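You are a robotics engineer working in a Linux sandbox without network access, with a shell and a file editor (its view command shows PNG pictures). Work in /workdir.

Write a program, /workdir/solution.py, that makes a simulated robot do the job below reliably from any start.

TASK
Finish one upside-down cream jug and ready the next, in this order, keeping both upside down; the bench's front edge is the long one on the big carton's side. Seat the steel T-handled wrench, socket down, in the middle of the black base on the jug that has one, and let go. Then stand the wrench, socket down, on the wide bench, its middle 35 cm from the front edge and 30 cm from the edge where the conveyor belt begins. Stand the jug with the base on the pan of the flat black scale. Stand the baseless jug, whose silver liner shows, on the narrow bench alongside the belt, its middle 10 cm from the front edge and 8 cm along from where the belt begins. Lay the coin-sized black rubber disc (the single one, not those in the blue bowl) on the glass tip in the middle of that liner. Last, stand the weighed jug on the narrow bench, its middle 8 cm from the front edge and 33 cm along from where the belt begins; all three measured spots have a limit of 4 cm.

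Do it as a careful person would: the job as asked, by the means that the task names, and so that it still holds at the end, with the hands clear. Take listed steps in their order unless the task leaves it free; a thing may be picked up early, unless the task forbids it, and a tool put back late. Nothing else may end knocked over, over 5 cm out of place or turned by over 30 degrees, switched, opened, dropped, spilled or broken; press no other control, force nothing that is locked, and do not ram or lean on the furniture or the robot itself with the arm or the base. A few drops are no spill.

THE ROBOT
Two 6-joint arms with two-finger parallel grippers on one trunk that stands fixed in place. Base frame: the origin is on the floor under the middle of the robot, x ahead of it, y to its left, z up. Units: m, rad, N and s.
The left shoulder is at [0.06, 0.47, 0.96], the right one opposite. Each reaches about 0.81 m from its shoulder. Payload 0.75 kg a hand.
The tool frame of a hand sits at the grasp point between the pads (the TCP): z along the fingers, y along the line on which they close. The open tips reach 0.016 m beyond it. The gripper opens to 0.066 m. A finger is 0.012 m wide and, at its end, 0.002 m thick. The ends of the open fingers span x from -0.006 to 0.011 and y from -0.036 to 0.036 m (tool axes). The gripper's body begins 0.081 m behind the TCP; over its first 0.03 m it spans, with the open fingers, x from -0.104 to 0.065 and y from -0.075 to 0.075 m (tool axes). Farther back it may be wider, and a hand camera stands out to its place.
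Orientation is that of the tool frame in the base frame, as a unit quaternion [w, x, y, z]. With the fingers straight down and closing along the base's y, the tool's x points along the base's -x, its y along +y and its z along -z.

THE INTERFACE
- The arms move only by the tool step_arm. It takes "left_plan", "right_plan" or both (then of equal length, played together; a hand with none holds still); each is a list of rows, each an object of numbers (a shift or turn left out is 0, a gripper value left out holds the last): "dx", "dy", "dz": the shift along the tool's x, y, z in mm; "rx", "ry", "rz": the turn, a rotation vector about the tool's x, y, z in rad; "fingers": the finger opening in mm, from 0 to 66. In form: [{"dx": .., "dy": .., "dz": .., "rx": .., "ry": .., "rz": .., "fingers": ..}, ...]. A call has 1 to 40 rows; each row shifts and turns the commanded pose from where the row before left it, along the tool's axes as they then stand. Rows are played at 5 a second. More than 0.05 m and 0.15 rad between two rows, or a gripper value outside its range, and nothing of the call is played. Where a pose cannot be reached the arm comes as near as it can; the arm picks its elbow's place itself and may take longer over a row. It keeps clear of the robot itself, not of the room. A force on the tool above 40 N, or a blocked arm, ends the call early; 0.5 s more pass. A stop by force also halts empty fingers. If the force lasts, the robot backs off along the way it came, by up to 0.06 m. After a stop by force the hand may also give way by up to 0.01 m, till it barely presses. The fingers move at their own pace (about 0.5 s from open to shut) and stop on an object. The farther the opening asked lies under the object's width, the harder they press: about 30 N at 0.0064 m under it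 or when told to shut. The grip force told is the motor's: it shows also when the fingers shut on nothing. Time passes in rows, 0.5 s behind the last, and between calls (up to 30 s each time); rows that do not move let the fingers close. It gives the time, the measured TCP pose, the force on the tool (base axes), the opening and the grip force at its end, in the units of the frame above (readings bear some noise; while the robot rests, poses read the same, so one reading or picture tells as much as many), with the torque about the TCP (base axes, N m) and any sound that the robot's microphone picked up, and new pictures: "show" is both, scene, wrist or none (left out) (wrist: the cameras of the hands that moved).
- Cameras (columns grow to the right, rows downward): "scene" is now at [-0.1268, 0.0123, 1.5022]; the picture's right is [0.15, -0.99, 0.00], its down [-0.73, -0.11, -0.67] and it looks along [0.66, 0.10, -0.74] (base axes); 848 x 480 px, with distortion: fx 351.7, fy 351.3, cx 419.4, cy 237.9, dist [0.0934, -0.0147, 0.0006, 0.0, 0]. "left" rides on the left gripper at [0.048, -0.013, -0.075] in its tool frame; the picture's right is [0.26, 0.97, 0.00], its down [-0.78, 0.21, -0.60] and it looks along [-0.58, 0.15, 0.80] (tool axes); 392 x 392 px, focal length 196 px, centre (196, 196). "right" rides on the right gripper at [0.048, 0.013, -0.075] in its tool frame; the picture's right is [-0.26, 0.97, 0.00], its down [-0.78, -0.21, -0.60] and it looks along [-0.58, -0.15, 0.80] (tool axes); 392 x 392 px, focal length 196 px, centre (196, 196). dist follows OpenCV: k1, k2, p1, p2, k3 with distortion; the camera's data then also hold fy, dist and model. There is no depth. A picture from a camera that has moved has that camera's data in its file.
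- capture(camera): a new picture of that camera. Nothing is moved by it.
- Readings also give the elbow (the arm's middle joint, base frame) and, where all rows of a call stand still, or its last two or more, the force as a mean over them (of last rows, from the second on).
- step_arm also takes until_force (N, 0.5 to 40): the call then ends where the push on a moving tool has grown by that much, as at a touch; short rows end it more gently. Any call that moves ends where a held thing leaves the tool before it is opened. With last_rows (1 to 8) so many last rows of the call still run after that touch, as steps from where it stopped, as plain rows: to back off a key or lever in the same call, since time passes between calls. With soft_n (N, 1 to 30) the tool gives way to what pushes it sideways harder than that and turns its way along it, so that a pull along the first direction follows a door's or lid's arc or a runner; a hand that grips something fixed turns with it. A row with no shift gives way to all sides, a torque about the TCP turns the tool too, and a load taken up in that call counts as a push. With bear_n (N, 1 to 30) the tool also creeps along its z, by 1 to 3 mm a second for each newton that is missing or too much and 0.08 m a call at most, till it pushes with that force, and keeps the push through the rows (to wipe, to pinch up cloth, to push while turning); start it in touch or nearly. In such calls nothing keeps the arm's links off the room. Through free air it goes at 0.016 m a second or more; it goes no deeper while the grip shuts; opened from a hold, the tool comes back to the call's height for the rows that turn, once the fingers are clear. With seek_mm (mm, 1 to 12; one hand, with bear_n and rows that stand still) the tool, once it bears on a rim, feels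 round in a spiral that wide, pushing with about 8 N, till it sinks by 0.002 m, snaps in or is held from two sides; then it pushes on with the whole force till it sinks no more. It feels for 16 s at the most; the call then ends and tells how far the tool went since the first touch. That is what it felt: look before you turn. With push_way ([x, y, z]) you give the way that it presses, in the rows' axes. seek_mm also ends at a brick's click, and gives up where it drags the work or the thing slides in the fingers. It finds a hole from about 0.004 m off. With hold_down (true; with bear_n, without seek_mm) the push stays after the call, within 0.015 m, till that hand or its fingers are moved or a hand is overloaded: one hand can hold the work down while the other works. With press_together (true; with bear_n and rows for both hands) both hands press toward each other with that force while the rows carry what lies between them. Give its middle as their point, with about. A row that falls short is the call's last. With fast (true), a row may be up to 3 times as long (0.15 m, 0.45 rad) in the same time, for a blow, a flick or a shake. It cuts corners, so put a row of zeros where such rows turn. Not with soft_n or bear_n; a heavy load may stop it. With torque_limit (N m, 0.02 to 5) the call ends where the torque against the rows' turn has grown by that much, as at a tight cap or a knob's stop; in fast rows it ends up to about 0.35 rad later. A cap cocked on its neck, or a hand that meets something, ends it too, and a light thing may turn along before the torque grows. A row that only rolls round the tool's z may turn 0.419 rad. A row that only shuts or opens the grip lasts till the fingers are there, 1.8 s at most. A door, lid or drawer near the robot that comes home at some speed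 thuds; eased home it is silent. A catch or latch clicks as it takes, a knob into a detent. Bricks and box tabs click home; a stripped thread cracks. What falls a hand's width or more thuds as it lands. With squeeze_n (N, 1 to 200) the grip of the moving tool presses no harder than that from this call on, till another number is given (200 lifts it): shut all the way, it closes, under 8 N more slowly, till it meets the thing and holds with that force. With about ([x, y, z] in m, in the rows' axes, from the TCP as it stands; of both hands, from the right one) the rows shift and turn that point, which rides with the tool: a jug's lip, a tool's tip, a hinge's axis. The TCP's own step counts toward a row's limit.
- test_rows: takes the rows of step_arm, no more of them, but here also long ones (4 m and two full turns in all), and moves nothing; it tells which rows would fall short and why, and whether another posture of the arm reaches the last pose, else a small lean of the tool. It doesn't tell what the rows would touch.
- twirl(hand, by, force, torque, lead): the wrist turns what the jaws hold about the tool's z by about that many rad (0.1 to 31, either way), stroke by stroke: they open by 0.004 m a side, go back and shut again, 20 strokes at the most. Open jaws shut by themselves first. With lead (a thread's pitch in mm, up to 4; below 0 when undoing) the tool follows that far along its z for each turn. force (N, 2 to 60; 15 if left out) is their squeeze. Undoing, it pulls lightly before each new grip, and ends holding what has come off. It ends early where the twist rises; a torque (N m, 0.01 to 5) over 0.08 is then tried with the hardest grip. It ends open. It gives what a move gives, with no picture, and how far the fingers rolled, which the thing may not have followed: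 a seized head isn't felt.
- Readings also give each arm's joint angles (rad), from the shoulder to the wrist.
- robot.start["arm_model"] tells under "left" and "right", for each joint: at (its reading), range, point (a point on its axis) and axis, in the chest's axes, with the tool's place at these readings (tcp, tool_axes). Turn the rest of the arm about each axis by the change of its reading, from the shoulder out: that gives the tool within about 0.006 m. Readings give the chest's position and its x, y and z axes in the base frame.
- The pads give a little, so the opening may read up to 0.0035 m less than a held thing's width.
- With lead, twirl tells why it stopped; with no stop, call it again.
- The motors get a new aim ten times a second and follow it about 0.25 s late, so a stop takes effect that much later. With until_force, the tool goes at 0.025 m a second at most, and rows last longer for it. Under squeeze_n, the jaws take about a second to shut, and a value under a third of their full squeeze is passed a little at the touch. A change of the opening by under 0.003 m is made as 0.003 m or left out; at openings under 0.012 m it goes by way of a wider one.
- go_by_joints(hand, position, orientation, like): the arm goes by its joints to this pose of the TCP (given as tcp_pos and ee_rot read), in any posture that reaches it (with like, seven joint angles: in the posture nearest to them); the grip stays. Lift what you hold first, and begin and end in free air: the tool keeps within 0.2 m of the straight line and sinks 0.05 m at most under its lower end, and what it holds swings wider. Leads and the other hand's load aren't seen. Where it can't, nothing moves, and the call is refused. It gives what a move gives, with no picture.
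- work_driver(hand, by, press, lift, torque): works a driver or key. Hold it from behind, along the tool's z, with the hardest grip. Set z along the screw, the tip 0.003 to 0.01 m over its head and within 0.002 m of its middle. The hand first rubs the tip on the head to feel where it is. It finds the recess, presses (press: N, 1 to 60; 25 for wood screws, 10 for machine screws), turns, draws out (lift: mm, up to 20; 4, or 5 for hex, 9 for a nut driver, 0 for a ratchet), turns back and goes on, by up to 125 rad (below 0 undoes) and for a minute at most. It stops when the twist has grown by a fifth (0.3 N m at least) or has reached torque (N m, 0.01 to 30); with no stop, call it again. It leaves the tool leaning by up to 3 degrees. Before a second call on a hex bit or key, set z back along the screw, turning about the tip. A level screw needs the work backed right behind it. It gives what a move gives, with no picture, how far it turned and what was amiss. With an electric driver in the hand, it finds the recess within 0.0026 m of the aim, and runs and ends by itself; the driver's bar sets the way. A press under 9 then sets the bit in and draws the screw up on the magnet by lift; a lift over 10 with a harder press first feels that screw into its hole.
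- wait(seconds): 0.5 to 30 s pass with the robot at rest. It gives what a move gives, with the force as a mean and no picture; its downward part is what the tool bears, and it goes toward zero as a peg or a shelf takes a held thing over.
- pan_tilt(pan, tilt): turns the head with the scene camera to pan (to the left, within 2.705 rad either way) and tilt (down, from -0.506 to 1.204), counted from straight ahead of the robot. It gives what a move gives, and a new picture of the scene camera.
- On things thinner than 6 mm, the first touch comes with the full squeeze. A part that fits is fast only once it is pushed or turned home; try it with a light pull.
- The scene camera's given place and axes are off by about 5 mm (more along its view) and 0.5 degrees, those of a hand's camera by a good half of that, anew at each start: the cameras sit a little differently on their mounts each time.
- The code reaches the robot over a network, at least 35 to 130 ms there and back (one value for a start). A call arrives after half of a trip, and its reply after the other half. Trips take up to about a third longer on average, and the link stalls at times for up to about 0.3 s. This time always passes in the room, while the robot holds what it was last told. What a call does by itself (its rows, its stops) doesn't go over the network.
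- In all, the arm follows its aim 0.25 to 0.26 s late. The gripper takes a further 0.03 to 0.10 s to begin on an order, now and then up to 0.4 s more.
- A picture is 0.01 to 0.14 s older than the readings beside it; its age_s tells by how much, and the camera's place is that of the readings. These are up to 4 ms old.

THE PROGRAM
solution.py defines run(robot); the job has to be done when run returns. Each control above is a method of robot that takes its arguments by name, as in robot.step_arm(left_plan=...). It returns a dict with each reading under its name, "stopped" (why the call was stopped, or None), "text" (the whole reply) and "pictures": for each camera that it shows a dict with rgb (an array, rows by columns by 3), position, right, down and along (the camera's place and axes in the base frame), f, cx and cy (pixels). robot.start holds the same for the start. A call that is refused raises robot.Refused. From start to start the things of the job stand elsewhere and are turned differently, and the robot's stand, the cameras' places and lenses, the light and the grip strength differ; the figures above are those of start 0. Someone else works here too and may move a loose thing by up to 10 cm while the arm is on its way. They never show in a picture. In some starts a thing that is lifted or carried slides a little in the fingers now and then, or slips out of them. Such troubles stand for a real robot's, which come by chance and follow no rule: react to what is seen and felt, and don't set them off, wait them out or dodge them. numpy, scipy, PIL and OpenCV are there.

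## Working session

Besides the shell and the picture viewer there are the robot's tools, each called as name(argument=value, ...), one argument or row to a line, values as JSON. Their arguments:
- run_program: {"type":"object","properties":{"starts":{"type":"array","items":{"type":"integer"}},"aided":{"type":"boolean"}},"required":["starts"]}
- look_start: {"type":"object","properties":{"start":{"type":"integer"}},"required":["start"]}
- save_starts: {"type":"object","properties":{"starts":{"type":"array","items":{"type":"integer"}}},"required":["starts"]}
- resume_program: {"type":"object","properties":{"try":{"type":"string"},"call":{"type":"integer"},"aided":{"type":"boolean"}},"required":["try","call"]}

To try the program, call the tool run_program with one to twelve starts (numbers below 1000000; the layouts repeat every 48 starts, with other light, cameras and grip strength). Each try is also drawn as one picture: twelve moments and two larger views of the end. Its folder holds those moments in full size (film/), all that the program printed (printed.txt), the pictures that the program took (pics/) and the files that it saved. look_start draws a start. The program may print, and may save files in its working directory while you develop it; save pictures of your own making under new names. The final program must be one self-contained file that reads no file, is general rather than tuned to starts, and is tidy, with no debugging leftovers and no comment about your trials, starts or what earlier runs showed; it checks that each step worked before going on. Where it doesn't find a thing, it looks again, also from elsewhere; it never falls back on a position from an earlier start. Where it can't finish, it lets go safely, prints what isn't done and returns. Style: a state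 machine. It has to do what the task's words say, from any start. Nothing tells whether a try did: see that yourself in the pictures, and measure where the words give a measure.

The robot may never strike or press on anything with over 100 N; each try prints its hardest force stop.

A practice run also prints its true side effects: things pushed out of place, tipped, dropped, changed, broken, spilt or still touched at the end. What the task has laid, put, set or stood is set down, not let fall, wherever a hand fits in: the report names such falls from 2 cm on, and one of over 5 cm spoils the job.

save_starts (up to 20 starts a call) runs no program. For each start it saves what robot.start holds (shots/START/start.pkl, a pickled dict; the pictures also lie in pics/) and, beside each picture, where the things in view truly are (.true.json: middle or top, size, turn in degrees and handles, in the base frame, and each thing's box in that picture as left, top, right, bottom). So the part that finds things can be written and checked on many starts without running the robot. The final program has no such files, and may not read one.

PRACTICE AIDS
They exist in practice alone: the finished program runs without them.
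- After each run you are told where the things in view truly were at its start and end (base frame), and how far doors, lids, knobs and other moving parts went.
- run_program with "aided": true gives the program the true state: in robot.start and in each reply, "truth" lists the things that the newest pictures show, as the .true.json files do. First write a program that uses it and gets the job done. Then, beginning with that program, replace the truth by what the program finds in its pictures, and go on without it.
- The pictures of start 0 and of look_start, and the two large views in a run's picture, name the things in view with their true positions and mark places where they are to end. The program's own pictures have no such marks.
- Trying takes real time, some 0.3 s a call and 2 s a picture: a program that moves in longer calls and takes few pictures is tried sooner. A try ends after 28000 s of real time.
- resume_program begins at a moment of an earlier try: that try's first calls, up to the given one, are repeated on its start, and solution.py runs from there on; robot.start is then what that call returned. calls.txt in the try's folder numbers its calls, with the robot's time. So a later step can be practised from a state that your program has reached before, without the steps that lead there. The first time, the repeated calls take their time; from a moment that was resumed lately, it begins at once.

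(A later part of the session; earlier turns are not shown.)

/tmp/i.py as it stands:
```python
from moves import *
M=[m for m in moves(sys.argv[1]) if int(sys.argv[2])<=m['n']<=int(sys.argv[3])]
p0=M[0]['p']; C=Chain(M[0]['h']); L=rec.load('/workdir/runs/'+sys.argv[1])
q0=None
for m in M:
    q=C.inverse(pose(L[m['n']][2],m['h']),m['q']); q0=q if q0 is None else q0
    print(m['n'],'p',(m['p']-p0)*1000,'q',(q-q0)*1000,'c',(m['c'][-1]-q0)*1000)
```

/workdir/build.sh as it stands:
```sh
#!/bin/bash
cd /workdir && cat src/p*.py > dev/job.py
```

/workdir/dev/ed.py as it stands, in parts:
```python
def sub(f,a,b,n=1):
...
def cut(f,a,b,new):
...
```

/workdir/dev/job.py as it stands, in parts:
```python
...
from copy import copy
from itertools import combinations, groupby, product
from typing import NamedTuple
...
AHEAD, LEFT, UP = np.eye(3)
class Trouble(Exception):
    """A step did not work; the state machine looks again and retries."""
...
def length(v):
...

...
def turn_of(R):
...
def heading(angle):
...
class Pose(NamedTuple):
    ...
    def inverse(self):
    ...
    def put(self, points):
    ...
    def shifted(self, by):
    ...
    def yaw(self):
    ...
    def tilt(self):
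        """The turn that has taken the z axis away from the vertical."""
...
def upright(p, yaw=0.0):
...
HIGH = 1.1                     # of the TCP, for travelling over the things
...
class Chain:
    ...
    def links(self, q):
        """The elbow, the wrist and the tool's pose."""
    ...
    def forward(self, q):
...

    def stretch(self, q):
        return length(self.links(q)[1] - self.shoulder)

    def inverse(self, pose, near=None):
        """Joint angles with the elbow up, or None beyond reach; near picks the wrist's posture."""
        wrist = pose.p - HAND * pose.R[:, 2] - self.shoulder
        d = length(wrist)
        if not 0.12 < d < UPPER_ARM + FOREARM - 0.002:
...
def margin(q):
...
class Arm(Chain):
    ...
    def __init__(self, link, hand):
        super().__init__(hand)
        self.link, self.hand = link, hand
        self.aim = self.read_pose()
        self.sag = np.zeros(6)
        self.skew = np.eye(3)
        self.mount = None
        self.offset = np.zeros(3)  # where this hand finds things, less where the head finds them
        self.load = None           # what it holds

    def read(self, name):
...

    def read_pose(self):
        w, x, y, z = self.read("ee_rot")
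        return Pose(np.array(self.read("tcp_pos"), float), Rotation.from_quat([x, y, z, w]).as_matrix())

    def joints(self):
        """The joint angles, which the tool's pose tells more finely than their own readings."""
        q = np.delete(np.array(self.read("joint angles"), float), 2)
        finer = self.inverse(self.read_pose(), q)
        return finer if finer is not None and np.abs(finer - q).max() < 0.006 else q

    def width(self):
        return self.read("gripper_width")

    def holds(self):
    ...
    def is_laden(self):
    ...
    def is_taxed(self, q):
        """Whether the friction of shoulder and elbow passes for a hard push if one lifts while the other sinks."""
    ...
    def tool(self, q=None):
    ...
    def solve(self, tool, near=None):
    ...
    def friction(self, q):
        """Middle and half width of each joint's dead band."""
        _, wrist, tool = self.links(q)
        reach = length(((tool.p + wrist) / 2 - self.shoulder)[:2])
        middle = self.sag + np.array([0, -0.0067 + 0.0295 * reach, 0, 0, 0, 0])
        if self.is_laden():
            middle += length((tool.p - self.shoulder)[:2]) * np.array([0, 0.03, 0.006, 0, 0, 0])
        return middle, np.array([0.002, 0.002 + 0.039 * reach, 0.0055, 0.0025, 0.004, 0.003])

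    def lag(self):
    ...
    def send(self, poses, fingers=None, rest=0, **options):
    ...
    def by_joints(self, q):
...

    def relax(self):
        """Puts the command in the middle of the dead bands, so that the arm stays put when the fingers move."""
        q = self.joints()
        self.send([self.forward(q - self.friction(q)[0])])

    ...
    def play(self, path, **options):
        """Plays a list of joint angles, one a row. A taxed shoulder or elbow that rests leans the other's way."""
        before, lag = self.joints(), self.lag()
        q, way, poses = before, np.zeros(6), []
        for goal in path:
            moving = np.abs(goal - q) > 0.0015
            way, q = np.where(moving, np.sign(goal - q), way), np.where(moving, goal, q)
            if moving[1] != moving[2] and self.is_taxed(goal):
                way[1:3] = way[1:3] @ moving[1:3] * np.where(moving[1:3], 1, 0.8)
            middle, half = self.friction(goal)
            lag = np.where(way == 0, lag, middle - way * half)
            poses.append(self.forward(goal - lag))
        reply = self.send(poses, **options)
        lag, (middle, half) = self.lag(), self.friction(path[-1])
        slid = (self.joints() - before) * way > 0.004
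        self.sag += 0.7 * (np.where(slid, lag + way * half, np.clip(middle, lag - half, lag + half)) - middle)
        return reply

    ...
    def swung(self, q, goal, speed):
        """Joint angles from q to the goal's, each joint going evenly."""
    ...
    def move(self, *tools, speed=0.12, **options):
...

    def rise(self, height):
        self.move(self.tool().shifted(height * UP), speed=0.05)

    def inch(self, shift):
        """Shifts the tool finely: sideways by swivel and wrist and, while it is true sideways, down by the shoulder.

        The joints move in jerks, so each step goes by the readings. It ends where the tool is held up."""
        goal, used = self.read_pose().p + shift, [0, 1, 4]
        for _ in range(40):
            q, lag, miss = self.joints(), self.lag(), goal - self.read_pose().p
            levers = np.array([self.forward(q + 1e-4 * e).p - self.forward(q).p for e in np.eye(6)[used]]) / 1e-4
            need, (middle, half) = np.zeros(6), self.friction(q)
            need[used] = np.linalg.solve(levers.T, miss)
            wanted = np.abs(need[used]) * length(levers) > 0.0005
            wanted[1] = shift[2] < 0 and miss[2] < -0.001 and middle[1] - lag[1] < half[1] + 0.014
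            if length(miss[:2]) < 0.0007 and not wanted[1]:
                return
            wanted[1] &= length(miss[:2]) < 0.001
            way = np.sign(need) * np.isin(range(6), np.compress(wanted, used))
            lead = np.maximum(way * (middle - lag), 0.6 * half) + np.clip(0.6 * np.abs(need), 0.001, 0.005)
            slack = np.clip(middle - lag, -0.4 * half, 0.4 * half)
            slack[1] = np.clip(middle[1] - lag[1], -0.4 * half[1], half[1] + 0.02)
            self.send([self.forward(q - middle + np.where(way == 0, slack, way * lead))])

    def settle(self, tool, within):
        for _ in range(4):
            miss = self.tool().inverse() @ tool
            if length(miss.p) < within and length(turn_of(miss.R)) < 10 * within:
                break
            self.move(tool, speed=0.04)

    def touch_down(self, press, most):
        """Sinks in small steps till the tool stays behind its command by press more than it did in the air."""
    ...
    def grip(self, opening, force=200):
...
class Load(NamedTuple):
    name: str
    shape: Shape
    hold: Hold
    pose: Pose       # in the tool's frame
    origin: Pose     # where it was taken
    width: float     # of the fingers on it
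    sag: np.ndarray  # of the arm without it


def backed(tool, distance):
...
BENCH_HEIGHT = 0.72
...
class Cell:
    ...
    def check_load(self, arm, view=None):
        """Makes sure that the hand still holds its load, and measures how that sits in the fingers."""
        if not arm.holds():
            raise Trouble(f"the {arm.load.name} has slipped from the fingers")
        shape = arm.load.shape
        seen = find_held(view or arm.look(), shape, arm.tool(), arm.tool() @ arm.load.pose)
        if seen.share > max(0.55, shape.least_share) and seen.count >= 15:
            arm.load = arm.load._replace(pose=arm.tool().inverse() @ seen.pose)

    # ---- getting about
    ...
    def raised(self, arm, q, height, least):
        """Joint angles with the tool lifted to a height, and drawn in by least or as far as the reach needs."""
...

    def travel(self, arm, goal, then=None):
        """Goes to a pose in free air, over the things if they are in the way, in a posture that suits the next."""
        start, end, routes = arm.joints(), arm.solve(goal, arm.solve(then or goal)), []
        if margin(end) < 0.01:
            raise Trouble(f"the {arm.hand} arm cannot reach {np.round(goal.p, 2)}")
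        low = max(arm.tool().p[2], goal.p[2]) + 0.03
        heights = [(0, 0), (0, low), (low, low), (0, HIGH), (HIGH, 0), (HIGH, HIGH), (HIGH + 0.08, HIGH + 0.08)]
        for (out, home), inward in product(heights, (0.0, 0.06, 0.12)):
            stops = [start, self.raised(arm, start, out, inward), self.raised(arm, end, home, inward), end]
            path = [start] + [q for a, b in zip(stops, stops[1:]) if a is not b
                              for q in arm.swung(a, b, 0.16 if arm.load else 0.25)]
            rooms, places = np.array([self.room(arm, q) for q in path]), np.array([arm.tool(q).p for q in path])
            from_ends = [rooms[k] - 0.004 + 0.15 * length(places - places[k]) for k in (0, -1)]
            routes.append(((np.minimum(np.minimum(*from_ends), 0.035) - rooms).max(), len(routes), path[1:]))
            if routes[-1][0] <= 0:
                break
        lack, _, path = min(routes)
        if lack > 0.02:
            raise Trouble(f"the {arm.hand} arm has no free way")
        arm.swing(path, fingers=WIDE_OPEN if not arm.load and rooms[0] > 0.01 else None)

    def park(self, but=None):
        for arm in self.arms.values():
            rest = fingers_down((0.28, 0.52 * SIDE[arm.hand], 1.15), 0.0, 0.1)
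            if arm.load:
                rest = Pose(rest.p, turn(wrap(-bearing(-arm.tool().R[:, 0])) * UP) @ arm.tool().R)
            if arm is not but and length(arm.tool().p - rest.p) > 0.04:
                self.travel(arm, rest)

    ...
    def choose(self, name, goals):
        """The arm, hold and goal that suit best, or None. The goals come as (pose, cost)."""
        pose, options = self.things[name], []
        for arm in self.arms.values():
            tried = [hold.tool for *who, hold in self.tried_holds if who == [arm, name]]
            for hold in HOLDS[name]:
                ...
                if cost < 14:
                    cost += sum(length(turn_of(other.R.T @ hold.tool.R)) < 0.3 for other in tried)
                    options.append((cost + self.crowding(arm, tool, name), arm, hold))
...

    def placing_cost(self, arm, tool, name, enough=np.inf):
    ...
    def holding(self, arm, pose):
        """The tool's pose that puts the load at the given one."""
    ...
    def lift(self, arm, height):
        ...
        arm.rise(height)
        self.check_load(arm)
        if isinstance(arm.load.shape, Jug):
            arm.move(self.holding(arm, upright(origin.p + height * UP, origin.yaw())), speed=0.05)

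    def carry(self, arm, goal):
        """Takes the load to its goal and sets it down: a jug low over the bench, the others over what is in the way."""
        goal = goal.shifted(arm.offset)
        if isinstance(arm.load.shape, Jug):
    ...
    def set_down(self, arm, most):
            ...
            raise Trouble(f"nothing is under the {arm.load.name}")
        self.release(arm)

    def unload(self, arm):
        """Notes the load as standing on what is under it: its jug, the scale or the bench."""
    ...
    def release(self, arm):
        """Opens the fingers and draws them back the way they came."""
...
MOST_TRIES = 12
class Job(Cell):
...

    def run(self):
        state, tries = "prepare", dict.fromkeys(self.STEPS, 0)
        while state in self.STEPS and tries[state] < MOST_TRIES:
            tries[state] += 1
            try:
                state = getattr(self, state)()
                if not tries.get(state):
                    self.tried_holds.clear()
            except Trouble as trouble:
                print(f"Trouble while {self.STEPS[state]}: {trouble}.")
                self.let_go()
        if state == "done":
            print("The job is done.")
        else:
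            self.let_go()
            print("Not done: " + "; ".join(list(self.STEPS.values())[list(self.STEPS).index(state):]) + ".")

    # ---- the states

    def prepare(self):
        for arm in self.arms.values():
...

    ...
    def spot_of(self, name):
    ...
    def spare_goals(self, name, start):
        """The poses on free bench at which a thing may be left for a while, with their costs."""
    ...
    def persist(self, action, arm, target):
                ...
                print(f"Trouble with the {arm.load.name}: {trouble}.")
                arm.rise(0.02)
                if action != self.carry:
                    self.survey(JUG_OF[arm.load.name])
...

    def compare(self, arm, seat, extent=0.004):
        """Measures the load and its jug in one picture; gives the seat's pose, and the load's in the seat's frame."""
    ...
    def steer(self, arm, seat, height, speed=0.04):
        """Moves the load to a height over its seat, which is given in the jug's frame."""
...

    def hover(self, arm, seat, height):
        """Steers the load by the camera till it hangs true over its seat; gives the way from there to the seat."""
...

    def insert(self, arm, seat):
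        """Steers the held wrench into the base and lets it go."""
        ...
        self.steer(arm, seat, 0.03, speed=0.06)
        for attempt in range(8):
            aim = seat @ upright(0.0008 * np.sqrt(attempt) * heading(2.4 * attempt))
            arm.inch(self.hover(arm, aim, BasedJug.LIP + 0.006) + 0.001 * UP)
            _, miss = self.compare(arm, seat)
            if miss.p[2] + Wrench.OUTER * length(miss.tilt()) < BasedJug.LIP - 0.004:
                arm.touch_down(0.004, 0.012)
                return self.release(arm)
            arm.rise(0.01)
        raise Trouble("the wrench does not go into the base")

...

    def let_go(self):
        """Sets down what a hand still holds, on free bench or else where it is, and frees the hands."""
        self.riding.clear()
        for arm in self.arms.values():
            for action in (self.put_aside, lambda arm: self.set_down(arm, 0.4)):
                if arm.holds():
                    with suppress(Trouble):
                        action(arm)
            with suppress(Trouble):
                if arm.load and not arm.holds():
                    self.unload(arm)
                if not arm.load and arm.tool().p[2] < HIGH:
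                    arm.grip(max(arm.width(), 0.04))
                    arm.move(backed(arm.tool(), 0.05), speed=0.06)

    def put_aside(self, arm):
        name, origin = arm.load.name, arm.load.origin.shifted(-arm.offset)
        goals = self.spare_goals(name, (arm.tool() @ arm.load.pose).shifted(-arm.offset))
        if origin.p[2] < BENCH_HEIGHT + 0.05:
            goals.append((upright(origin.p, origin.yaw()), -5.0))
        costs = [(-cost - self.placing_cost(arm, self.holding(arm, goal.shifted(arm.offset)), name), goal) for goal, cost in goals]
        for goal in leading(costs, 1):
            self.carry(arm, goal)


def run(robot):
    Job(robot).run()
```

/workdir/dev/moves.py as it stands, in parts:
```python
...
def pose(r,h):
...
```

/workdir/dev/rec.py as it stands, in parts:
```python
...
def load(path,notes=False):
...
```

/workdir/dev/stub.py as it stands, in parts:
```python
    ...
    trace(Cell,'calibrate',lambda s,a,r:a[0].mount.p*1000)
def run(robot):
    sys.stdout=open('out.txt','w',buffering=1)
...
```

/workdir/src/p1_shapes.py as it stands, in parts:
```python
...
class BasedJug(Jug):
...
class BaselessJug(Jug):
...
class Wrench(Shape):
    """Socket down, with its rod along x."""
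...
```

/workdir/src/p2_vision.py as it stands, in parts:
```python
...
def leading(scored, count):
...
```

```bash
cd /workdir && tail -22 runs/025_start4/out.txt | cut -c1-220; ./py /tmp/i.py 026_start4 778 784 | cut -c1-140;  ./py /tmp/i.py 026_start4 439 469 | cut -c1-140 | head -24
```

```text
[51.6 25.3 63.5 -2.1 66.9 -1.9]
joint 0 lever [-438.9  356.4    0. ]
-1 [  0.1   0.3  -1.4  -1.7  -3.1  -3.2  -3.9  -5.8  -5.8  -7.1  -8.9  -8.9 -12.  -12.5] side 1.9 dq [-14.  -5.   5.   1.  -4.  -6.]
1 [-12.6 -12.6 -12.5 -12.4 -10.  -10.   -8.   -6.6  -6.5  -3.2  -2.7  -2.6  -2.1  -1.5   1.5   1.8   2.7   3.3   4.3   5.    6.2   8.1   9.8   9.9] side 3.5 dq [12. -9.  3. -6. -2.  3.]
-1 [10.  10.4 10.4 10.3  7.8  7.6  6.   4.5  5.1  4. ] side 4.3 dq [  3. -11.   5.   0.  -6.  -2.]
joint 3 lever [-144.4  113.5   -7. ]
-1 [ -0.3  -4.8  -5.2  -6.6  -7.3  -7.3  -7.2  -7.5 -14.7 -14.8 -15.1 -14.9 -15.4 -15.2] side 0.9 dq [-2. -1.  2. -9.  2.  0.]
1 [-15.7 -16.2 -17.6 -18.  -18.  -17.3 -17.3 -17.6 -17.6 -17.6 -17.2 -17.2 -16.8 -16.   -3.8  -3.6  -3.6  -3.6  -3.2  -1.3  -1.   -0.7   0.5   0.5] side 1.9 dq [-2. -5.  2.  5.  2.  0.]
-1 [ 0.8  1.3  1.3  1.3  1.3  1.3  1.3 -0.2 -0.3 -0.7] side 2.6 dq [-2. -5.  0.  7.  2.  0.]
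joint 4 lever [-112.4 -146.1  -76.7]
-1 [ -1.2  -4.2  -5.5  -5.8  -6.1  -5.5  -5.7  -6.6  -6.6 -15.5 -15.1 -15.  -15.4 -14.9] side 2.2 dq [  0.   0.   0.  -7. -12.   0.]
1 [-16.7 -15.2 -14.5 -10.4  -9.9  -3.3  -4.4  -4.3  -4.3  -4.3  -4.3   1.4   1.    0.8   0.   -0.3  -0.3   0.   -0.   -0.7  -0.7  -0.5   4.9   5.9] side 2.8 dq [ 0. -1. -2. -4. 11.  0.]
-1 [ 6.1  6.9  7.2  7.2  6.9  6.9  0.1  0.   0.3 -1.1] side 1.9 dq [-1. -1.  0. -7.  2.  0.]
joint 2 lever [-115.2 -145.5 -376.6]
-1 [ -0.1  -4.7  -4.7  -6.1  -8.5  -8.4 -11.6 -12.2 -15.7 -17.  -17.5 -18.2 -22.2 -21.5] side 1.6 dq [  1.   0. -21.  -4.  -4.   0.]
1 [-22.  -22.5 -19.8 -15.1 -12.1 -12.1 -12.3 -10.8  -8.8  -9.4  -9.6 -10.7  -6.2  -1.5  -1.    0.8   0.8   6.4   9.6   9.7   9.9  12.   16.7  15.8] side 1.7 dq [ 1.  0. 17.  3. -2.  0.]
-1 [15.7 15.4 15.3 10.9  7.3  7.7  7.6  7.7  6.9  2.8] side 1.1 dq [0. 0. 5. 1. 0. 0.]
joint 1 lever [  33.7   42.6 -562.9]
-1 [ -1.8  -2.1  -2.2  -3.1  -3.3  -3.7  -4.   -4.5  -5.9  -5.9  -6.4  -6.8 -14.5 -18.4] side 1.7 dq [  1. -16.  -7.  -1.  -4.   0.]
1 [-16.8 -15.8 -16.3 -16.5 -16.8 -20.  -20.6 -21.1 -20.9 -18.6 -17.7 -17.1 -17.1 -14.1 -11.8 -10.8  -6.   -1.5  -1.7  -1.6   6.9   7.9  11.1  11.7] side 2.0 dq [ 1. 12. -3.  2. -2.  0.]
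-1 [11.9 11.5 10.  10.3 10.7 10.8 11.8 12.  12.  14.1] side 2.4 dq [ 1. 15. -5.  0. -5.  0.]
778 p [0. 0. 0.] q [0. 0. 0. 0. 0. 0.] c [-3.5 -8.  -1.4 -0.1 -5.6 -1.7]
779 p [ 0.1 -0.1 -2.4] q [-0.5  2.5  2.9  1.5 -3.2 -1.8] c [-4.5 -3.  -9.8 -0.2  1.5 -1.7]
780 p [ 0.   0.2 -5.2] q [-0.   5.7  5.1 -0.5 -3.4  0.7] c [-3.2  2.  -9.8 -0.2  1.5 -2.3]
781 p [ 0.4  0.  -7. ] q [-0.7  9.7  3.2  0.7 -3.5  0.6] c [-2.7  7.  -9.1 -0.7  1.3 -2.2]
782 p [ 0.5 -0.4 -9.1] q [-0.2 14.4  1.1 -0.2 -3.3  1.3] c [-2.7 12.  -9.1 -0.7  1.2 -2.2]
783 p [ 0.8 -0.7 -9.1] q [-1.6 14.6  1.2  4.  -5.7 -0.8] c [-2.7 17.  -9.1 -0.7  1.2 -1.6]
784 p [  1.   -0.4 -14.3] q [-1.2 25.  -3.1  0.8 -0.6  1. ] c [-2.7 22.  -9.1  1.7  3.9 -1.6]
439 p [0. 0. 0.] q [0. 0. 0. 0. 0. 0.] c [ -3.6 -30.2   2.8   5.1  -9.   -4.5]
440 p [-1.  -0.8 -1.7] q [ 0.4 -1.2  6.3  0.2 -0.7  0.4] c [ -3.6 -30.2   4.2   2.7  -4.   -4.1]
441 p [-1.5 -1.6 -2.7] q [ 0.7 -0.6  7.5 -1.5  3.2  1.8] c [ -3.6 -10.2  10.6   2.7  -0.4  -3.7]
442 p [-1.6 -1.8 -3.1] q [ 0.6 -1.2  9.7 -1.4  1.7  1.7] c [ -3.6 -10.2  11.7   1.2  -6.8  -2.4]
443 p [-1.6 -1.8 -3.1] q [ 0.6 -1.2  9.7 -1.4  1.7  1.7] c [ -3.6 -10.2  14.    1.2  -8.3  -2.4]
444 p [-1.6 -1.8 -3.2] q [ 0.6 -1.2 10.  -1.4  1.3  1.7] c [ -3.6 -10.2  14.    1.2  -8.3  -2.4]
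445 p [-1.6 -1.9 -3.1] q [ 0.4 -1.5 10.1 -1.4  1.6  1.5] c [ -3.6 -10.2  14.3   1.2  -8.7  -2.4]
446 p [-1.6 -1.9 -3.3] q [ 0.4 -1.4 10.7 -1.4  0.9  1.5] c [ -3.6 -10.2  14.3   1.2  -8.7  -2.4]
447 p [-1.6 -2.  -3.5] q [ 0.3 -1.6 11.6 -1.3  0.2  1.3] c [ -3.6 -10.2  14.9   1.2  -9.1  -2.4]
448 p [-1.6 -2.  -3.6] q [ 0.3 -1.6 11.9 -1.3 -0.2  1.4] c [ -3.6 -10.2  15.9   1.2  -9.8  -2.4]
449 p [-1.6 -1.8 -4.1] q [ 0.6 -1.  12.7 -1.5 -1.6  1.8] c [ -3.6 -10.2  16.2   1.2 -10.1  -2.4]
450 p [-1.6 -1.8 -4.2] q [ 0.6 -1.  13.  -1.5 -1.9  1.8] c [ -3.6 -10.2  17.    1.2 -11.6  -2.4]
451 p [-1.6 -1.8 -4.4] q [ 0.6 -0.9 13.6 -1.5 -2.6  1.8] c [ -3.6 -10.2  17.3   1.2 -11.9  -2.4]
452 p [-1.6 -1.8 -4.6] q [ 0.6 -0.9 14.2 -1.5 -3.2  1.8] c [ -3.6 -10.2  17.9   1.2 -12.6  -2.3]
453 p [-1.4 -1.9 -4.5] q [-0.4  0.3 11.9  0.  -0.4  0.4] c [ -3.6 -10.2  18.5   1.2 -13.2  -2.3]
454 p [-1.4 -1.8 -4.7] q [ 0.2 -0.4 13.9 -1.4 -3.4  1.4] c [ -4.1 -10.2  18.5   1.2 -13.2  -2.3]
455 p [-1.4 -1.8 -4.8] q [-0.3  0.7 12.4 -0.1 -1.3  0.6] c [ -4.1 -10.2  18.5   1.2 -13.4  -2.3]
456 p [-1.4 -1.8 -4.9] q [-0.3  0.7 12.7 -0.1 -1.6  0.6] c [ -4.1 -10.2  18.5   1.2 -13.4  -2.3]
457 p [-1.2 -1.9 -5.1] q [-0.8  0.9 13.1  0.1 -2.2  0. ] c [ -4.1 -10.2  18.5   1.2 -13.4  -2.3]
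458 p [-1.2 -1.9 -5.2] q [-0.8  1.  13.4  0.1 -2.5  0. ] c [ -4.4 -10.2  18.5   1.2 -13.4  -2.3]
459 p [-1.2 -1.9 -5.3] q [-0.8  1.  13.7  0.1 -2.8  0. ] c [ -4.4 -10.2  18.5   1.2 -13.4  -2.3]
460 p [-1.2 -1.9 -5.4] q [-0.8  1.  14.   0.1 -3.2  0. ] c [ -4.4 -10.2  18.5   1.2 -13.4  -2.3]
461 p [-1.2 -1.9 -5.5] q [-0.8  1.  14.3  0.1 -3.5  0. ] c [ -4.4 -10.2  18.5   1.2 -13.4  -2.3]
462 p [-1.2 -1.9 -5.6] q [ 0.2  1.7 13.6 -2.5 -2.4  3.6] c [ -4.4 -10.2  18.5   1.2 -13.5  -2.3]
```

```bash
cd /workdir && cp -r src src_bak_0600 && cat dev/ed.py && cat > /tmp/e1.py <<'E'
from ed import *
sub('3','''    def stretch(self, q):
        return length(self.links(q)[1] - self.shoulder)
''','''    def stretch(self, q):
        return length(self.links(q)[1] - self.shoulder)

    def levers(self, q, point=np.zeros(3)):
        """How a point of the tool moves with each joint."""
        return (np.array([self.forward(q + 1e-4 * e).put(point) for e in np.eye(6)]) - self.forward(q).put(point)) / 1e-4
''')
sub('3','''        self.aim = self.read_pose()
        self.sag = np.zeros(6)''','''        self.aim = self.forward(self.joints())
        self.sag = np.zeros(6)''')
cut('3','    def read_pose(self):','    def width(self):','''    def joints(self):
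        """The joint angles, made finer by the reading of the TCP."""
        q = np.delete(np.array(self.read("joint angles"), float), 2)
        return q + np.linalg.lstsq(self.levers(q).T, self.read("tcp_pos") - self.forward(q).p, rcond=0.1)[0]

    def read_pose(self):
        return self.forward(self.joints())

''')
sub('3','''        middle = self.sag + np.array([0, -0.0067 + 0.0295 * reach, 0, 0, 0, 0])
        if self.is_laden():
            middle += length((tool.p - self.shoulder)[:2]) * np.array([0, 0.03, 0.006, 0, 0, 0])
        return middle, np.array([0.002, 0.002 + 0.039 * reach, 0.0055, 0.0025, 0.004, 0.003])
''','''        middle = self.sag + np.array([0, 0.005 + 0.03 * reach, 0.003, 0, 0.001, 0])
        if self.is_laden():
            middle += length((tool.p - self.shoulder)[:2]) * np.array([0, 0.03, 0.006, 0, 0, 0])
        return middle, np.array([0.003, 0.002 + 0.039 * reach, 0.008, 0.0025, 0.0045, 0.003])
''')
sub('3','''                self.aim = self.read_pose()
                self.by_joints(self.joints())
''','''                self.aim = self.read_pose()
                self.reset()
''')
sub('3','''    def relax(self):''','''    def reset(self):
        """Makes the commanded pose known exactly, from which the rows are counted."""
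        with suppress(Refusal):
            self.by_joints(self.joints())

    def relax(self):''')
sub('3','np.where(moving[1:3], 1, 0.8)','np.where(moving[1:3], 1, [0.9, 1.2])')
sub('3','self.sag += 0.7 * (','self.sag += 0.5 * (')
cut('3','    def rise(self, height):','    def settle(','''    def rise(self, height):
        self.move(self.tool().shifted(height * UP), speed=0.05)
        if self.is_taxed(self.joints()):
            self.relax()

    def inch(self, shift, lip=-1.0):
        """Shifts the load finely: sideways by swivel and wrist and, while it is true sideways, down by the shoulder.

        The joints move in jerks, so each step goes by the readings. The last part of the way, as long as lip,
        is not steered. It ends where the load is held up."""
        foot, q, way = self.load.pose.p, self.joints(), np.zeros(6)
        goal, command = self.tool().put(foot) + shift, q - self.lag()
        for _ in range(30):
            before, q = q, self.joints()
            miss, levers = goal - self.tool(q).put(foot), self.levers(q, self.skew @ foot)
            need, (middle, half) = np.zeros(6), self.friction(q)
            if -miss[2] > lip:
                need[[0, 4]] = np.linalg.solve(levers[[0, 4], :2].T, miss[:2])
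            aside, lead = np.abs(need) * length(levers), command - q + middle
            pushed = np.sign(need) * (aside > 0.0006)
            if shift[2] < 0 and miss[2] < -0.001 and lead[1] < half[1] + 0.014 and aside.max() < 0.001:
                pushed[1], need[1] = 1, miss[2] / levers[1, 2]
            if not pushed.any() and not way.any():
                return
            lead = np.maximum(pushed * lead, 0.4 * half) + np.clip(0.6 * np.abs(need), 0.0015, 0.004)
            held = command - np.where(way == 0, q - before, 0.004 * way)
            command, way = np.where(pushed == 0, held, q - middle + pushed * lead), pushed
            self.send([self.forward(command)])

''')
# travel
sub('5','''        for (out, home), inward in product(heights, (0.0, 0.06, 0.12)):
            stops = [start, self.raised(arm, start, out, inward), self.raised(arm, end, home, inward), end]
            path =''','''        ways = ([start, self.raised(arm, start, out, inward), self.raised(arm, end, home, inward), end]
                for (out, home), inward in product(heights, (0.0, 0.06, 0.12)))
        if arm.load and arm.is_taxed(start) and end[1] > start[1]:    # so far out, the shoulder can hardly lift a load
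            ways = chain(([start, np.r_[start[0] + (end - start)[0] * s, start[1:]], end] for s in (0.5, 0.75, 1.0)), ways)
        for stops in ways:
            path =''')
sub('0','from itertools import combinations,','from itertools import chain, combinations,')
sub('5','''        if seen.share > max(0.55, shape.least_share) and seen.count >= 15:
            arm.load = arm.load._replace(pose=arm.tool().inverse() @ seen.pose)
''','''        is_clear = seen.share > max(0.55, shape.least_share) and seen.count >= 15
        arm.load = arm.load._replace(pose=arm.tool().inverse() @ seen.pose if is_clear else arm.load.pose, is_clear=is_clear)
''')
sub('4','''    sag: np.ndarray  # of the arm without it
''','''    sag: np.ndarray  # of the arm without it
    is_clear: bool = True    # whether the last picture showed how it sits
''')
sub('5','cost += sum(length(turn_of(other.R.T @ hold.tool.R)) < 0.3 for other in tried)','cost += 0.5 * min(sum(length(turn_of(other.R.T @ hold.tool.R)) < 0.3 for other in tried), 3)')
sub('6','''        for arm in self.arms.values():
            if not arm.mount:
''','''        for arm in self.arms.values():
            if not arm.mount:
                arm.reset()
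''')
sub('6','arm.inch(self.hover(arm, aim, BasedJug.LIP + 0.006) + 0.001 * UP)','arm.inch(self.hover(arm, aim, BasedJug.LIP + 0.006) + 0.002 * UP, BasedJug.LIP - 0.001)')
sub('6','''        for _ in range(4):
            arm.inch(self.hover(arm, seat, BaselessJug.LIP + 0.007) + 0.001 * UP)
            _, miss = self.compare(arm, seat)
            if length(miss.p[:2]) < 0.0018 and miss.p[2] < 0.004 and length(miss.tilt()) < 0.12:
                break
''','''        for attempt in range(6):
            aim = seat @ upright(0.0007 * np.sqrt(attempt) * heading(2.4 * attempt))
            arm.inch(self.hover(arm, aim, BaselessJug.LIP + 0.007) + 0.002 * UP, BaselessJug.LIP - 0.001)
            _, miss = self.compare(arm, seat)
            if arm.load.is_clear and length(miss.p[:2]) < 0.0025 and miss.p[2] < 0.0045 and length(miss.tilt()) < 0.12:
                break
''')
E
PYTHONPATH=dev python3 /tmp/e1.py && ./build.sh
```

```text
def sub(f,a,b,n=1):
    f=f if '/' in f else __import__('glob').glob(f'/workdir/src/p{f}*.py')[0]
    s=open(f).read(); assert s.count(a)>=1,(f,a); open(f,'w').write(s.replace(a,b) if n==0 else s.replace(a,b,n))
def cut(f,a,b,new):
    f=f if '/' in f else __import__('glob').glob(f'/workdir/src/p{f}*.py')[0]
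    s=open(f).read(); i=s.index(a); j=s.index(b,i) if b else len(s); open(f,'w').write(s[:i]+new+s[j:])
```

```bash
cd /workdir && cat > /tmp/e2.py <<'E'
from ed import *
cut('5','    def travel(self, arm, goal, then=None):','            rooms, places =','''    def routes(self, arm, start, end):
        """Lists of joint angles that lead from start to end, the lowest first, each with the room that it may lack."""
        if arm.is_laden() and arm.reach(start) > 0.62 and end[1] > start[1]:
            yield [start, np.r_[end[0], start[1:]], end], 0.018    # so far out, the shoulder can hardly lift a load
        low = max(arm.tool(q).p[2] for q in (start, end)) + 0.03
        heights = [(0, 0), (0, low), (low, low), (0, HIGH), (HIGH, 0), (HIGH, HIGH), (HIGH + 0.08, HIGH + 0.08)]
        for (out, home), inward in product(heights, (0.0, 0.06, 0.12)):
            yield [start, self.raised(arm, start, out, inward), self.raised(arm, end, home, inward), end], 0.0

    def travel(self, arm, goal, then=None):
        """Goes to a pose in free air, over the things if they are in the way, in a posture that suits the next."""
        start, end, routes = arm.joints(), arm.solve(goal, arm.solve(then or goal)), []
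        if margin(end) < 0.01:
            raise Trouble(f"the {arm.hand} arm cannot reach {np.round(goal.p, 2)}")
        for stops, allowed in self.routes(arm, start, end):
            path = [start] + [q for a, b in zip(stops, stops[1:]) if a is not b
                              for q in arm.swung(a, b, 0.16 if arm.load else 0.25)]
''')
sub('5','if routes[-1][0] <= 0:','if routes[-1][0] <= allowed:')
sub('0','from itertools import chain, combinations,','from itertools import combinations,')
sub('3','''    def levers(self''','''    def reach(self, q):
        return length((self.forward(q).p - self.shoulder)[:2])

    def levers(self''')
sub('3','middle += length((tool.p - self.shoulder)[:2]) * np.array','middle += self.reach(q) * np.array')
sub('5','''        self.check_load(arm)
        if isinstance(arm.load.shape, Jug):
            arm.move(self.holding(arm, upright(origin.p + height * UP, origin.yaw())), speed=0.05)
''','''        self.check_load(arm)
        lack = origin.p[2] + height - (arm.tool() @ arm.load.pose).p[2]
        if isinstance(arm.load.shape, Jug):
            arm.move(self.holding(arm, upright(origin.p + height * UP, origin.yaw())), speed=0.05)
        elif lack > 0.006:
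            arm.rise(lack)
''')
cut('6','    def run(self):','    # ---- the states','''    def run(self):
        state, tries = "prepare", dict.fromkeys(self.STEPS, 0)
        while state in self.STEPS and tries[state] < MOST_TRIES:
            tries[state] += 1
            try:
                if any(arm.load for arm in self.arms.values()):
                    raise Trouble("a hand is not free")
                state = getattr(self, state)()
                if not tries.get(state):
                    self.tried_holds.clear()
            except Trouble as trouble:
                print(f"Trouble while {self.STEPS[state]}: {trouble}.")
                self.let_go()
        if state == "done":
            print("The job is done.")
        else:
            self.give_up()
            print("Not done: " + "; ".join(list(self.STEPS.values())[list(self.STEPS).index(state):]) + ".")

''')
sub('6','''                arm.rise(0.02)
                if action''','''                with suppress(Overload):
                    arm.rise(0.02)
                if action''')
cut('6','    def hover(self','    def insert(self','''    def hover(self, arm, seat, lip):
        """Steers the load by the camera till it hangs true over its seat's lip; gives the way from there to the seat."""
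        self.steer(arm, seat, lip + 0.007)
        for _ in range(10):
            place, miss = self.compare(arm, seat)
            way = place.R @ -miss.p
            if length(way[:2]) > 0.005 or not 0.002 < miss.p[2] - lip < 0.014 or length(turn_of(miss.R)) > 0.035:
                self.steer(arm, seat, lip + 0.007)
            elif length(way[:2]) > 0.001:
                arm.inch(way * [1, 1, 0])
            else:
                return way
        raise Trouble(f"the {arm.load.name} does not come to rest over its seat")

    def offer(self, arm, seat, lip, attempt):
        """Lowers the load into its seat, a little beside the last attempt; gives its pose in the seat's frame."""
        if attempt:
            arm.rise(0.01)
        aim = seat @ upright(0.0007 * np.sqrt(attempt) * heading(2.4 * attempt))
        arm.inch(self.hover(arm, aim, lip) + 0.002 * UP, lip - 0.001)
        return self.compare(arm, seat)[1]

''')
cut('6','''        for attempt in range(8):''','''        raise Trouble("the wrench does not go''','''        for attempt in range(8):
            miss = self.offer(arm, seat, BasedJug.LIP, attempt)
            if miss.p[2] + Wrench.OUTER * length(miss.tilt()) < BasedJug.LIP - 0.003:
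                arm.touch_down(0.004, 0.012)
                return self.release(arm)
''')
cut('6','''        for attempt in range(6):''','''        self.release(arm)

    def inspect''','''        for attempt in range(6):
            miss = self.offer(arm, seat, BaselessJug.LIP, attempt)
            if arm.load.is_clear and length(miss.p[:2]) < 0.0025 and miss.p[2] < 0.0045 and length(miss.tilt()) < 0.12:
                break
''')
cut('6','    def let_go(self):','def run(robot)','''    def let_go(self):
        """Sets down what a hand still holds on free bench, and frees the hands."""
        self.riding.clear()
        for arm in self.arms.values():
            for goal in self.refuges(arm) if arm.holds() else ():
                if arm.holds():
                    with suppress(Trouble):
                        self.carry(arm, goal)
            with suppress(Trouble):
                if arm.load and not arm.holds():
                    self.unload(arm)
                if not arm.load and arm.tool().p[2] < HIGH:
                    arm.grip(max(arm.width(), 0.04))
                    arm.move(backed(arm.tool(), 0.05), speed=0.06)
                    arm.reset()

    def refuges(self, arm):
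        """The best poses at which this hand can leave its load."""
        name, origin = arm.load.name, arm.load.origin.shifted(-arm.offset)
        now = (arm.tool() @ arm.load.pose).shifted(-arm.offset)
        goals = self.spare_goals(name, now)
        if name == "wrench":
            goals += self.goals(name, now, self.spot_of(name))
        if origin.p[2] < BENCH_HEIGHT + 0.05:
            goals.append((upright(origin.p, origin.yaw()), -5.0))
        costs = [(cost + self.placing_cost(arm, self.holding(arm, goal.shifted(arm.offset)), name), goal)
                 for goal, cost in goals]
        return leading([(-cost, goal) for cost, goal in costs if cost < np.inf], 3)

    def give_up(self):
        """Lowers what could not be put aside where it is, and takes the hands away."""
        for arm in self.arms.values():
            if arm.holds():
                with suppress(Trouble):
                    self.set_down(arm, 0.4)
        with suppress(Trouble):
            self.park()


''')
E
PYTHONPATH=dev python3 /tmp/e2.py && ./build.sh && sed -i 's/def check_load_dummy//' dev/stub.py && cp dev/stub.py solution.py && ./py dev/plan.py | head -3
```

```text
0.25 0
  wrench   right [ 22.  12. 139.  20.  16. -40.] s 0.265 r 0.31 -> [50. -0. 98. -4. 69. 18.] s 0.441 r 0.40
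  wrench   left  [ 77.  40.  60. -57.  22. -28.] s 0.551 r 0.71 -> [ 21.  45. 111.  -8. -45. -87.] s 0.391 r 0.56
```

run_program(
  starts=[6,12,2],
  aided=true,
)

```text
start 6: the program ran to its end; ended at 792 s after 543 calls; force stops 0; side effects: tip guard tipped; picture: runs/028_start6/film.png
truly, at the start (base frame, m): socket wrench middle [0.388, -0.338, 0.756], turned -136.0 degrees; jug base middle [0.378, -0.172, 0.96], turned 78.0 degrees; based vacuum jug middle [0.383, -0.148, 0.841], turned 78.0 degrees; baseless vacuum jug middle [0.438, 0.067, 0.841], turned 0.0 degrees; rubber tip guard middle [0.38, -0.26, 0.724], turned -90.0 degrees; glass tip of the liner top [0.413, 0.067, 0.943], turned -120.0 degrees; jug lid middle [0.379, -0.169, 0.729], turned to 0.0 degrees (shut 0.0, open 70.0); jug base middle [0.459, -0.5, 0.896], turned -52.0 degrees; jug base middle [0.461, -0.5, 0.878], turned 80.0 degrees; jug base middle [0.461, -0.5, 0.86], turned -171.0 degrees
truly, at the end (base frame, m): socket wrench middle [0.639, 0.288, 0.756], turned -110.0 degrees; jug base middle [0.539, -0.216, 0.978], turned 74.0 degrees; end bench top [0.73, 0.75, 0.72], turned -90.0 degrees; based vacuum jug middle [0.546, -0.193, 0.859], turned 74.0 degrees; baseless vacuum jug middle [0.41, -0.083, 0.841], turned 0.0 degrees; rubber tip guard middle [0.355, -0.116, 0.934], turned -89.0 degrees; glass tip of the liner top [0.385, -0.083, 0.943], turned -120.0 degrees; jug base middle [0.459, -0.5, 0.896], turned -52.0 degrees; jug base middle [0.461, -0.5, 0.878], turned 80.0 degrees; jug base middle [0.461, -0.5, 0.86], turned -171.0 degrees; jug base middle [0.46, -0.5, 0.842], turned 35.0 degrees; jug base middle [0.461, -0.5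, 0.824], turned 156.0 degrees; jug base middle [0.46, -0.5, 0.806], turned 62.0 degrees; jug base middle [0.376, -0.621, 0.77], turned 108.0 degrees; jug base middle [0.46, -0.5, 0.788], turned -36.0 degrees; jug base middle [0.376, -0.622, 0.752], turned 62.0 degrees
truly, parts that move: jug lid turns from 0 (shut) to 70 (open) degrees: 0 at the start, 0 to 0 on the way, 0 at the end; kitchen scale tare button slides from 0 (shut) to 2 (open) mm: -0 at the start, -0 to -0 on the way, -0 at the end; emergency stop knob slides from 0 (shut) to 8 (open) mm: 0 at the start, 0 to 0 on the way, 0 at the end; speed dial turns from -110 (shut) to 110 (open) degrees: 0 at the start, 0 to 0 on the way, 0 at the end; stop button slides from 0 (shut) to 4 (open) mm: -0 at the start, -0 to -0 on the way, -0 at the end; start button slides from 0 (shut) to 4 (open) mm: -0 at the start, -0 to -0 on the way, -0 at the end; jug lid turns from 0 (shut) to 70 (open) degrees: 0 at the start, 0 to 0 on the way, 0 at the end; jug lid turns from 0 (shut) to 70 (open) degrees: 0 at the start, 0 to 0 on the way, 0 at the end
ot free.
Trouble while laying the disc on the glass tip: a hand is not free.
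Trouble while laying the disc on the glass tip: a hand is not free.
Trouble while laying the disc on the glass tip: a hand is not free.
Trouble while laying the disc on the glass tip: a hand is not free.
Trouble while laying the disc on the glass tip: a hand is not free.
Trouble while laying the disc on the glass tip: a hand is not free.
Trouble while laying the disc on the glass tip: a hand is not free.
Trouble while laying the disc on the glass tip: a hand is not free.
Not done: laying the disc on the glass tip; standing the weighed jug on the narrow bench; making sure that all still stands.
calls 543 clock 792.1

start 12: the program ran to its end; ended at 584 s after 299 calls; force stops 6, the hardest at 40 N; side effects: none; picture: runs/028_start12/film.png
truly, at the start (base frame, m): socket wrench middle [0.438, -0.338, 0.756], turned -136.0 degrees; jug base middle [0.428, -0.172, 0.96], turned 78.0 degrees; end bench top [0.78, 0.75, 0.72], turned -90.0 degrees; based vacuum jug middle [0.433, -0.148, 0.841], turned 78.0 degrees; baseless vacuum jug middle [0.492, 0.097, 0.841], turned -4.0 degrees; rubber tip guard middle [0.43, -0.26, 0.724], turned -90.0 degrees; glass tip of the liner top [0.467, 0.099, 0.943], turned -124.0 degrees; jug lid middle [0.429, -0.169, 0.729], turned to 0.0 degrees (shut 0.0, open 70.0); jug base middle [0.509, -0.5, 0.896], turned -52.0 degrees
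truly, at the end (base frame, m): socket wrench middle [0.707, 0.296, 0.756], turned -98.0 degrees; jug base middle [0.416, -0.336, 0.96], turned 56.0 degrees; end bench top [0.78, 0.75, 0.72], turned -90.0 degrees; based vacuum jug middle [0.43, -0.315, 0.841], turned 56.0 degrees; kitchen scale pan top [0.6, -0.232, 0.738], turned 0.0 degrees; baseless vacuum jug middle [0.462, -0.086, 0.841], turned -6.0 degrees; rubber tip guard middle [0.438, -0.083, 0.948], turned -87.0 degrees; glass tip of the liner top [0.438, -0.083, 0.943], turned -126.0 degrees; jug base middle [0.509, -0.5, 0.896], turned -52.0 degrees; jug base middle [0.511, -0.5, 0.878], turned 80.0 degrees; jug base middle [0.511, -0.5, 0.86], turned -171.0 degrees; jug base middle [0.51, -0.5, 0.842], turned 35.0 degrees; jug base middle [0.511, -0.5, 0.824], turned 156.0 degrees; jug base middle [0.51, -0.5, 0.806], turned 62.0 degrees; jug base middle [0.426, -0.621, 0.77], turned 108.0 degrees; jug base middle [0.51, -0.5, 0.788], turned -36.0 degrees
truly, parts that move: jug lid turns from 0 (shut) to 70 (open) degrees: 0 at the start, 0 to 0 on the way, 0 at the end; kitchen scale tare button slides from 0 (shut) to 2 (open) mm: -0 at the start, -0 to -0 on the way, -0 at the end; jug lid turns from 0 (shut) to 70 (open) degrees: 0 at the start, 0 to 0 on the way, 0 at the end; jug lid turns from 0 (shut) to 70 (open) degrees: 0 at the start, 0 to 0 on the way, 0 at the end; mains switch turns from 0 (shut) to 90 (open) degrees: 90 at the start, 90 to 90 on the way, 90 at the end; start button slides from 0 (shut) to 4 (open) mm: -0 at the start, -0 to -0 on the way, -0 at the end; stop button slides from 0 (shut) to 4 (open) mm: -0 at the start, -0 to -0 on the way, -0 at the end; speed dial turns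 from -110 (shut) to 110 (open) degrees: 0 at the start, 0 to 0 on the way, 0 at the end
Trouble with the wrench: the left arm was stopped: stopped in row 8 (left hand): the force on the tool passed its limit at 40 N (the readings are from after the stop); the commanded pose is now the measured one.
Trouble while laying the disc on the glass tip: the fingers did not shut on the disc as they should.
Trouble while laying the disc on the glass tip: the right arm was stopped: stopped in row 4 (right hand): the held thing left the tool; the commanded pose is now the measured one.
The job is done.
calls 299 clock 583.4

start 2: the program ran to its end; ended at 1454 s after 1036 calls; force stops 0; side effects: tip guard tipped; tip guard was dropped, not set down; picture: runs/028_start2/film.png
truly, at the start (base frame, m): socket wrench middle [0.438, -0.288, 0.756], turned -136.0 degrees; jug base middle [0.428, -0.122, 0.96], turned 78.0 degrees; end bench top [0.78, 0.8, 0.72], turned -90.0 degrees; based vacuum jug middle [0.433, -0.098, 0.841], turned 78.0 degrees; baseless vacuum jug middle [0.56, 0.133, 0.841], turned -1.0 degrees; rubber tip guard middle [0.43, -0.21, 0.724], turned -90.0 degrees; glass tip of the liner top [0.535, 0.134, 0.943], turned -121.0 degrees; jug base middle [0.509, -0.45, 0.896], turned -52.0 degrees; jug base middle [0.511, -0.45, 0.878], turned 80.0 degrees
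truly, at the end (base frame, m): socket wrench middle [0.698, 0.368, 0.756], turned -81.0 degrees; jug base middle [0.595, -0.175, 0.978], turned 76.0 degrees; end bench top [0.78, 0.8, 0.72], turned -90.0 degrees; based vacuum jug middle [0.601, -0.15, 0.859], turned 76.0 degrees; baseless vacuum jug middle [0.463, -0.032, 0.841], turned -7.0 degrees; rubber tip guard middle [0.488, -0.003, 0.927], turned 15.0 degrees; glass tip of the liner top [0.438, -0.029, 0.943], turned -127.0 degrees; jug base middle [0.509, -0.45, 0.896], turned -52.0 degrees; jug base middle [0.511, -0.45, 0.878], turned 80.0 degrees; jug base middle [0.51, -0.45, 0.86], turned -171.0 degrees; jug base middle [0.509, -0.45, 0.842], turned 35.0 degrees; jug base middle [0.511, -0.45, 0.824], turned 156.0 degrees; jug base middle [0.426, -0.572, 0.77], turned 108.0 degrees; jug base middle [0.51, -0.45, 0.806], turned 62.0 degrees; jug base middle [0.426, -0.572, 0.752], turned 62.0 degrees; jug base middle [0.51, -0.45, 0.788], turned -36.0 degrees
truly, parts that move: jug lid turns from 0 (shut) to 70 (open) degrees: 0 at the start, 0 to 0 on the way, 0 at the end; kitchen scale tare button slides from 0 (shut) to 2 (open) mm: -0 at the start, -0 to -0 on the way, -0 at the end; mains switch turns from 0 (shut) to 90 (open) degrees: 90 at the start, 90 to 90 on the way, 90 at the end; speed dial turns from -110 (shut) to 110 (open) degrees: 0 at the start, 0 to 0 on the way, 0 at the end; jug lid turns from 0 (shut) to 70 (open) degrees: 0 at the start, 0 to 0 on the way, 0 at the end; jug lid turns from 0 (shut) to 70 (open) degrees: 0 at the start, 0 to 0 on the way, 0 at the end; jug lid turns from 0 (shut) to 70 (open) degrees: 0 at the start, 0 to 0 on the way, 0 at the end; jug lid turns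 from 0 (shut) to 70 (open) degrees: 0 at the start, 0 to 0 on the way, 0 at the end
sc on the glass tip: the fingers did not shut on the disc as they should.
Trouble while laying the disc on the glass tip: the fingers did not shut on the disc as they should.
Trouble while laying the disc on the glass tip: no hand can take the disc where it has to go.
Trouble while laying the disc on the glass tip: no hand can take the disc where it has to go.
Trouble while laying the disc on the glass tip: no hand can take the disc where it has to go.
Trouble while laying the disc on the glass tip: no hand can take the disc where it has to go.
Not done: laying the disc on the glass tip; standing the weighed jug on the narrow bench; making sure that all still stands.
calls 1036 clock 1453.8
```

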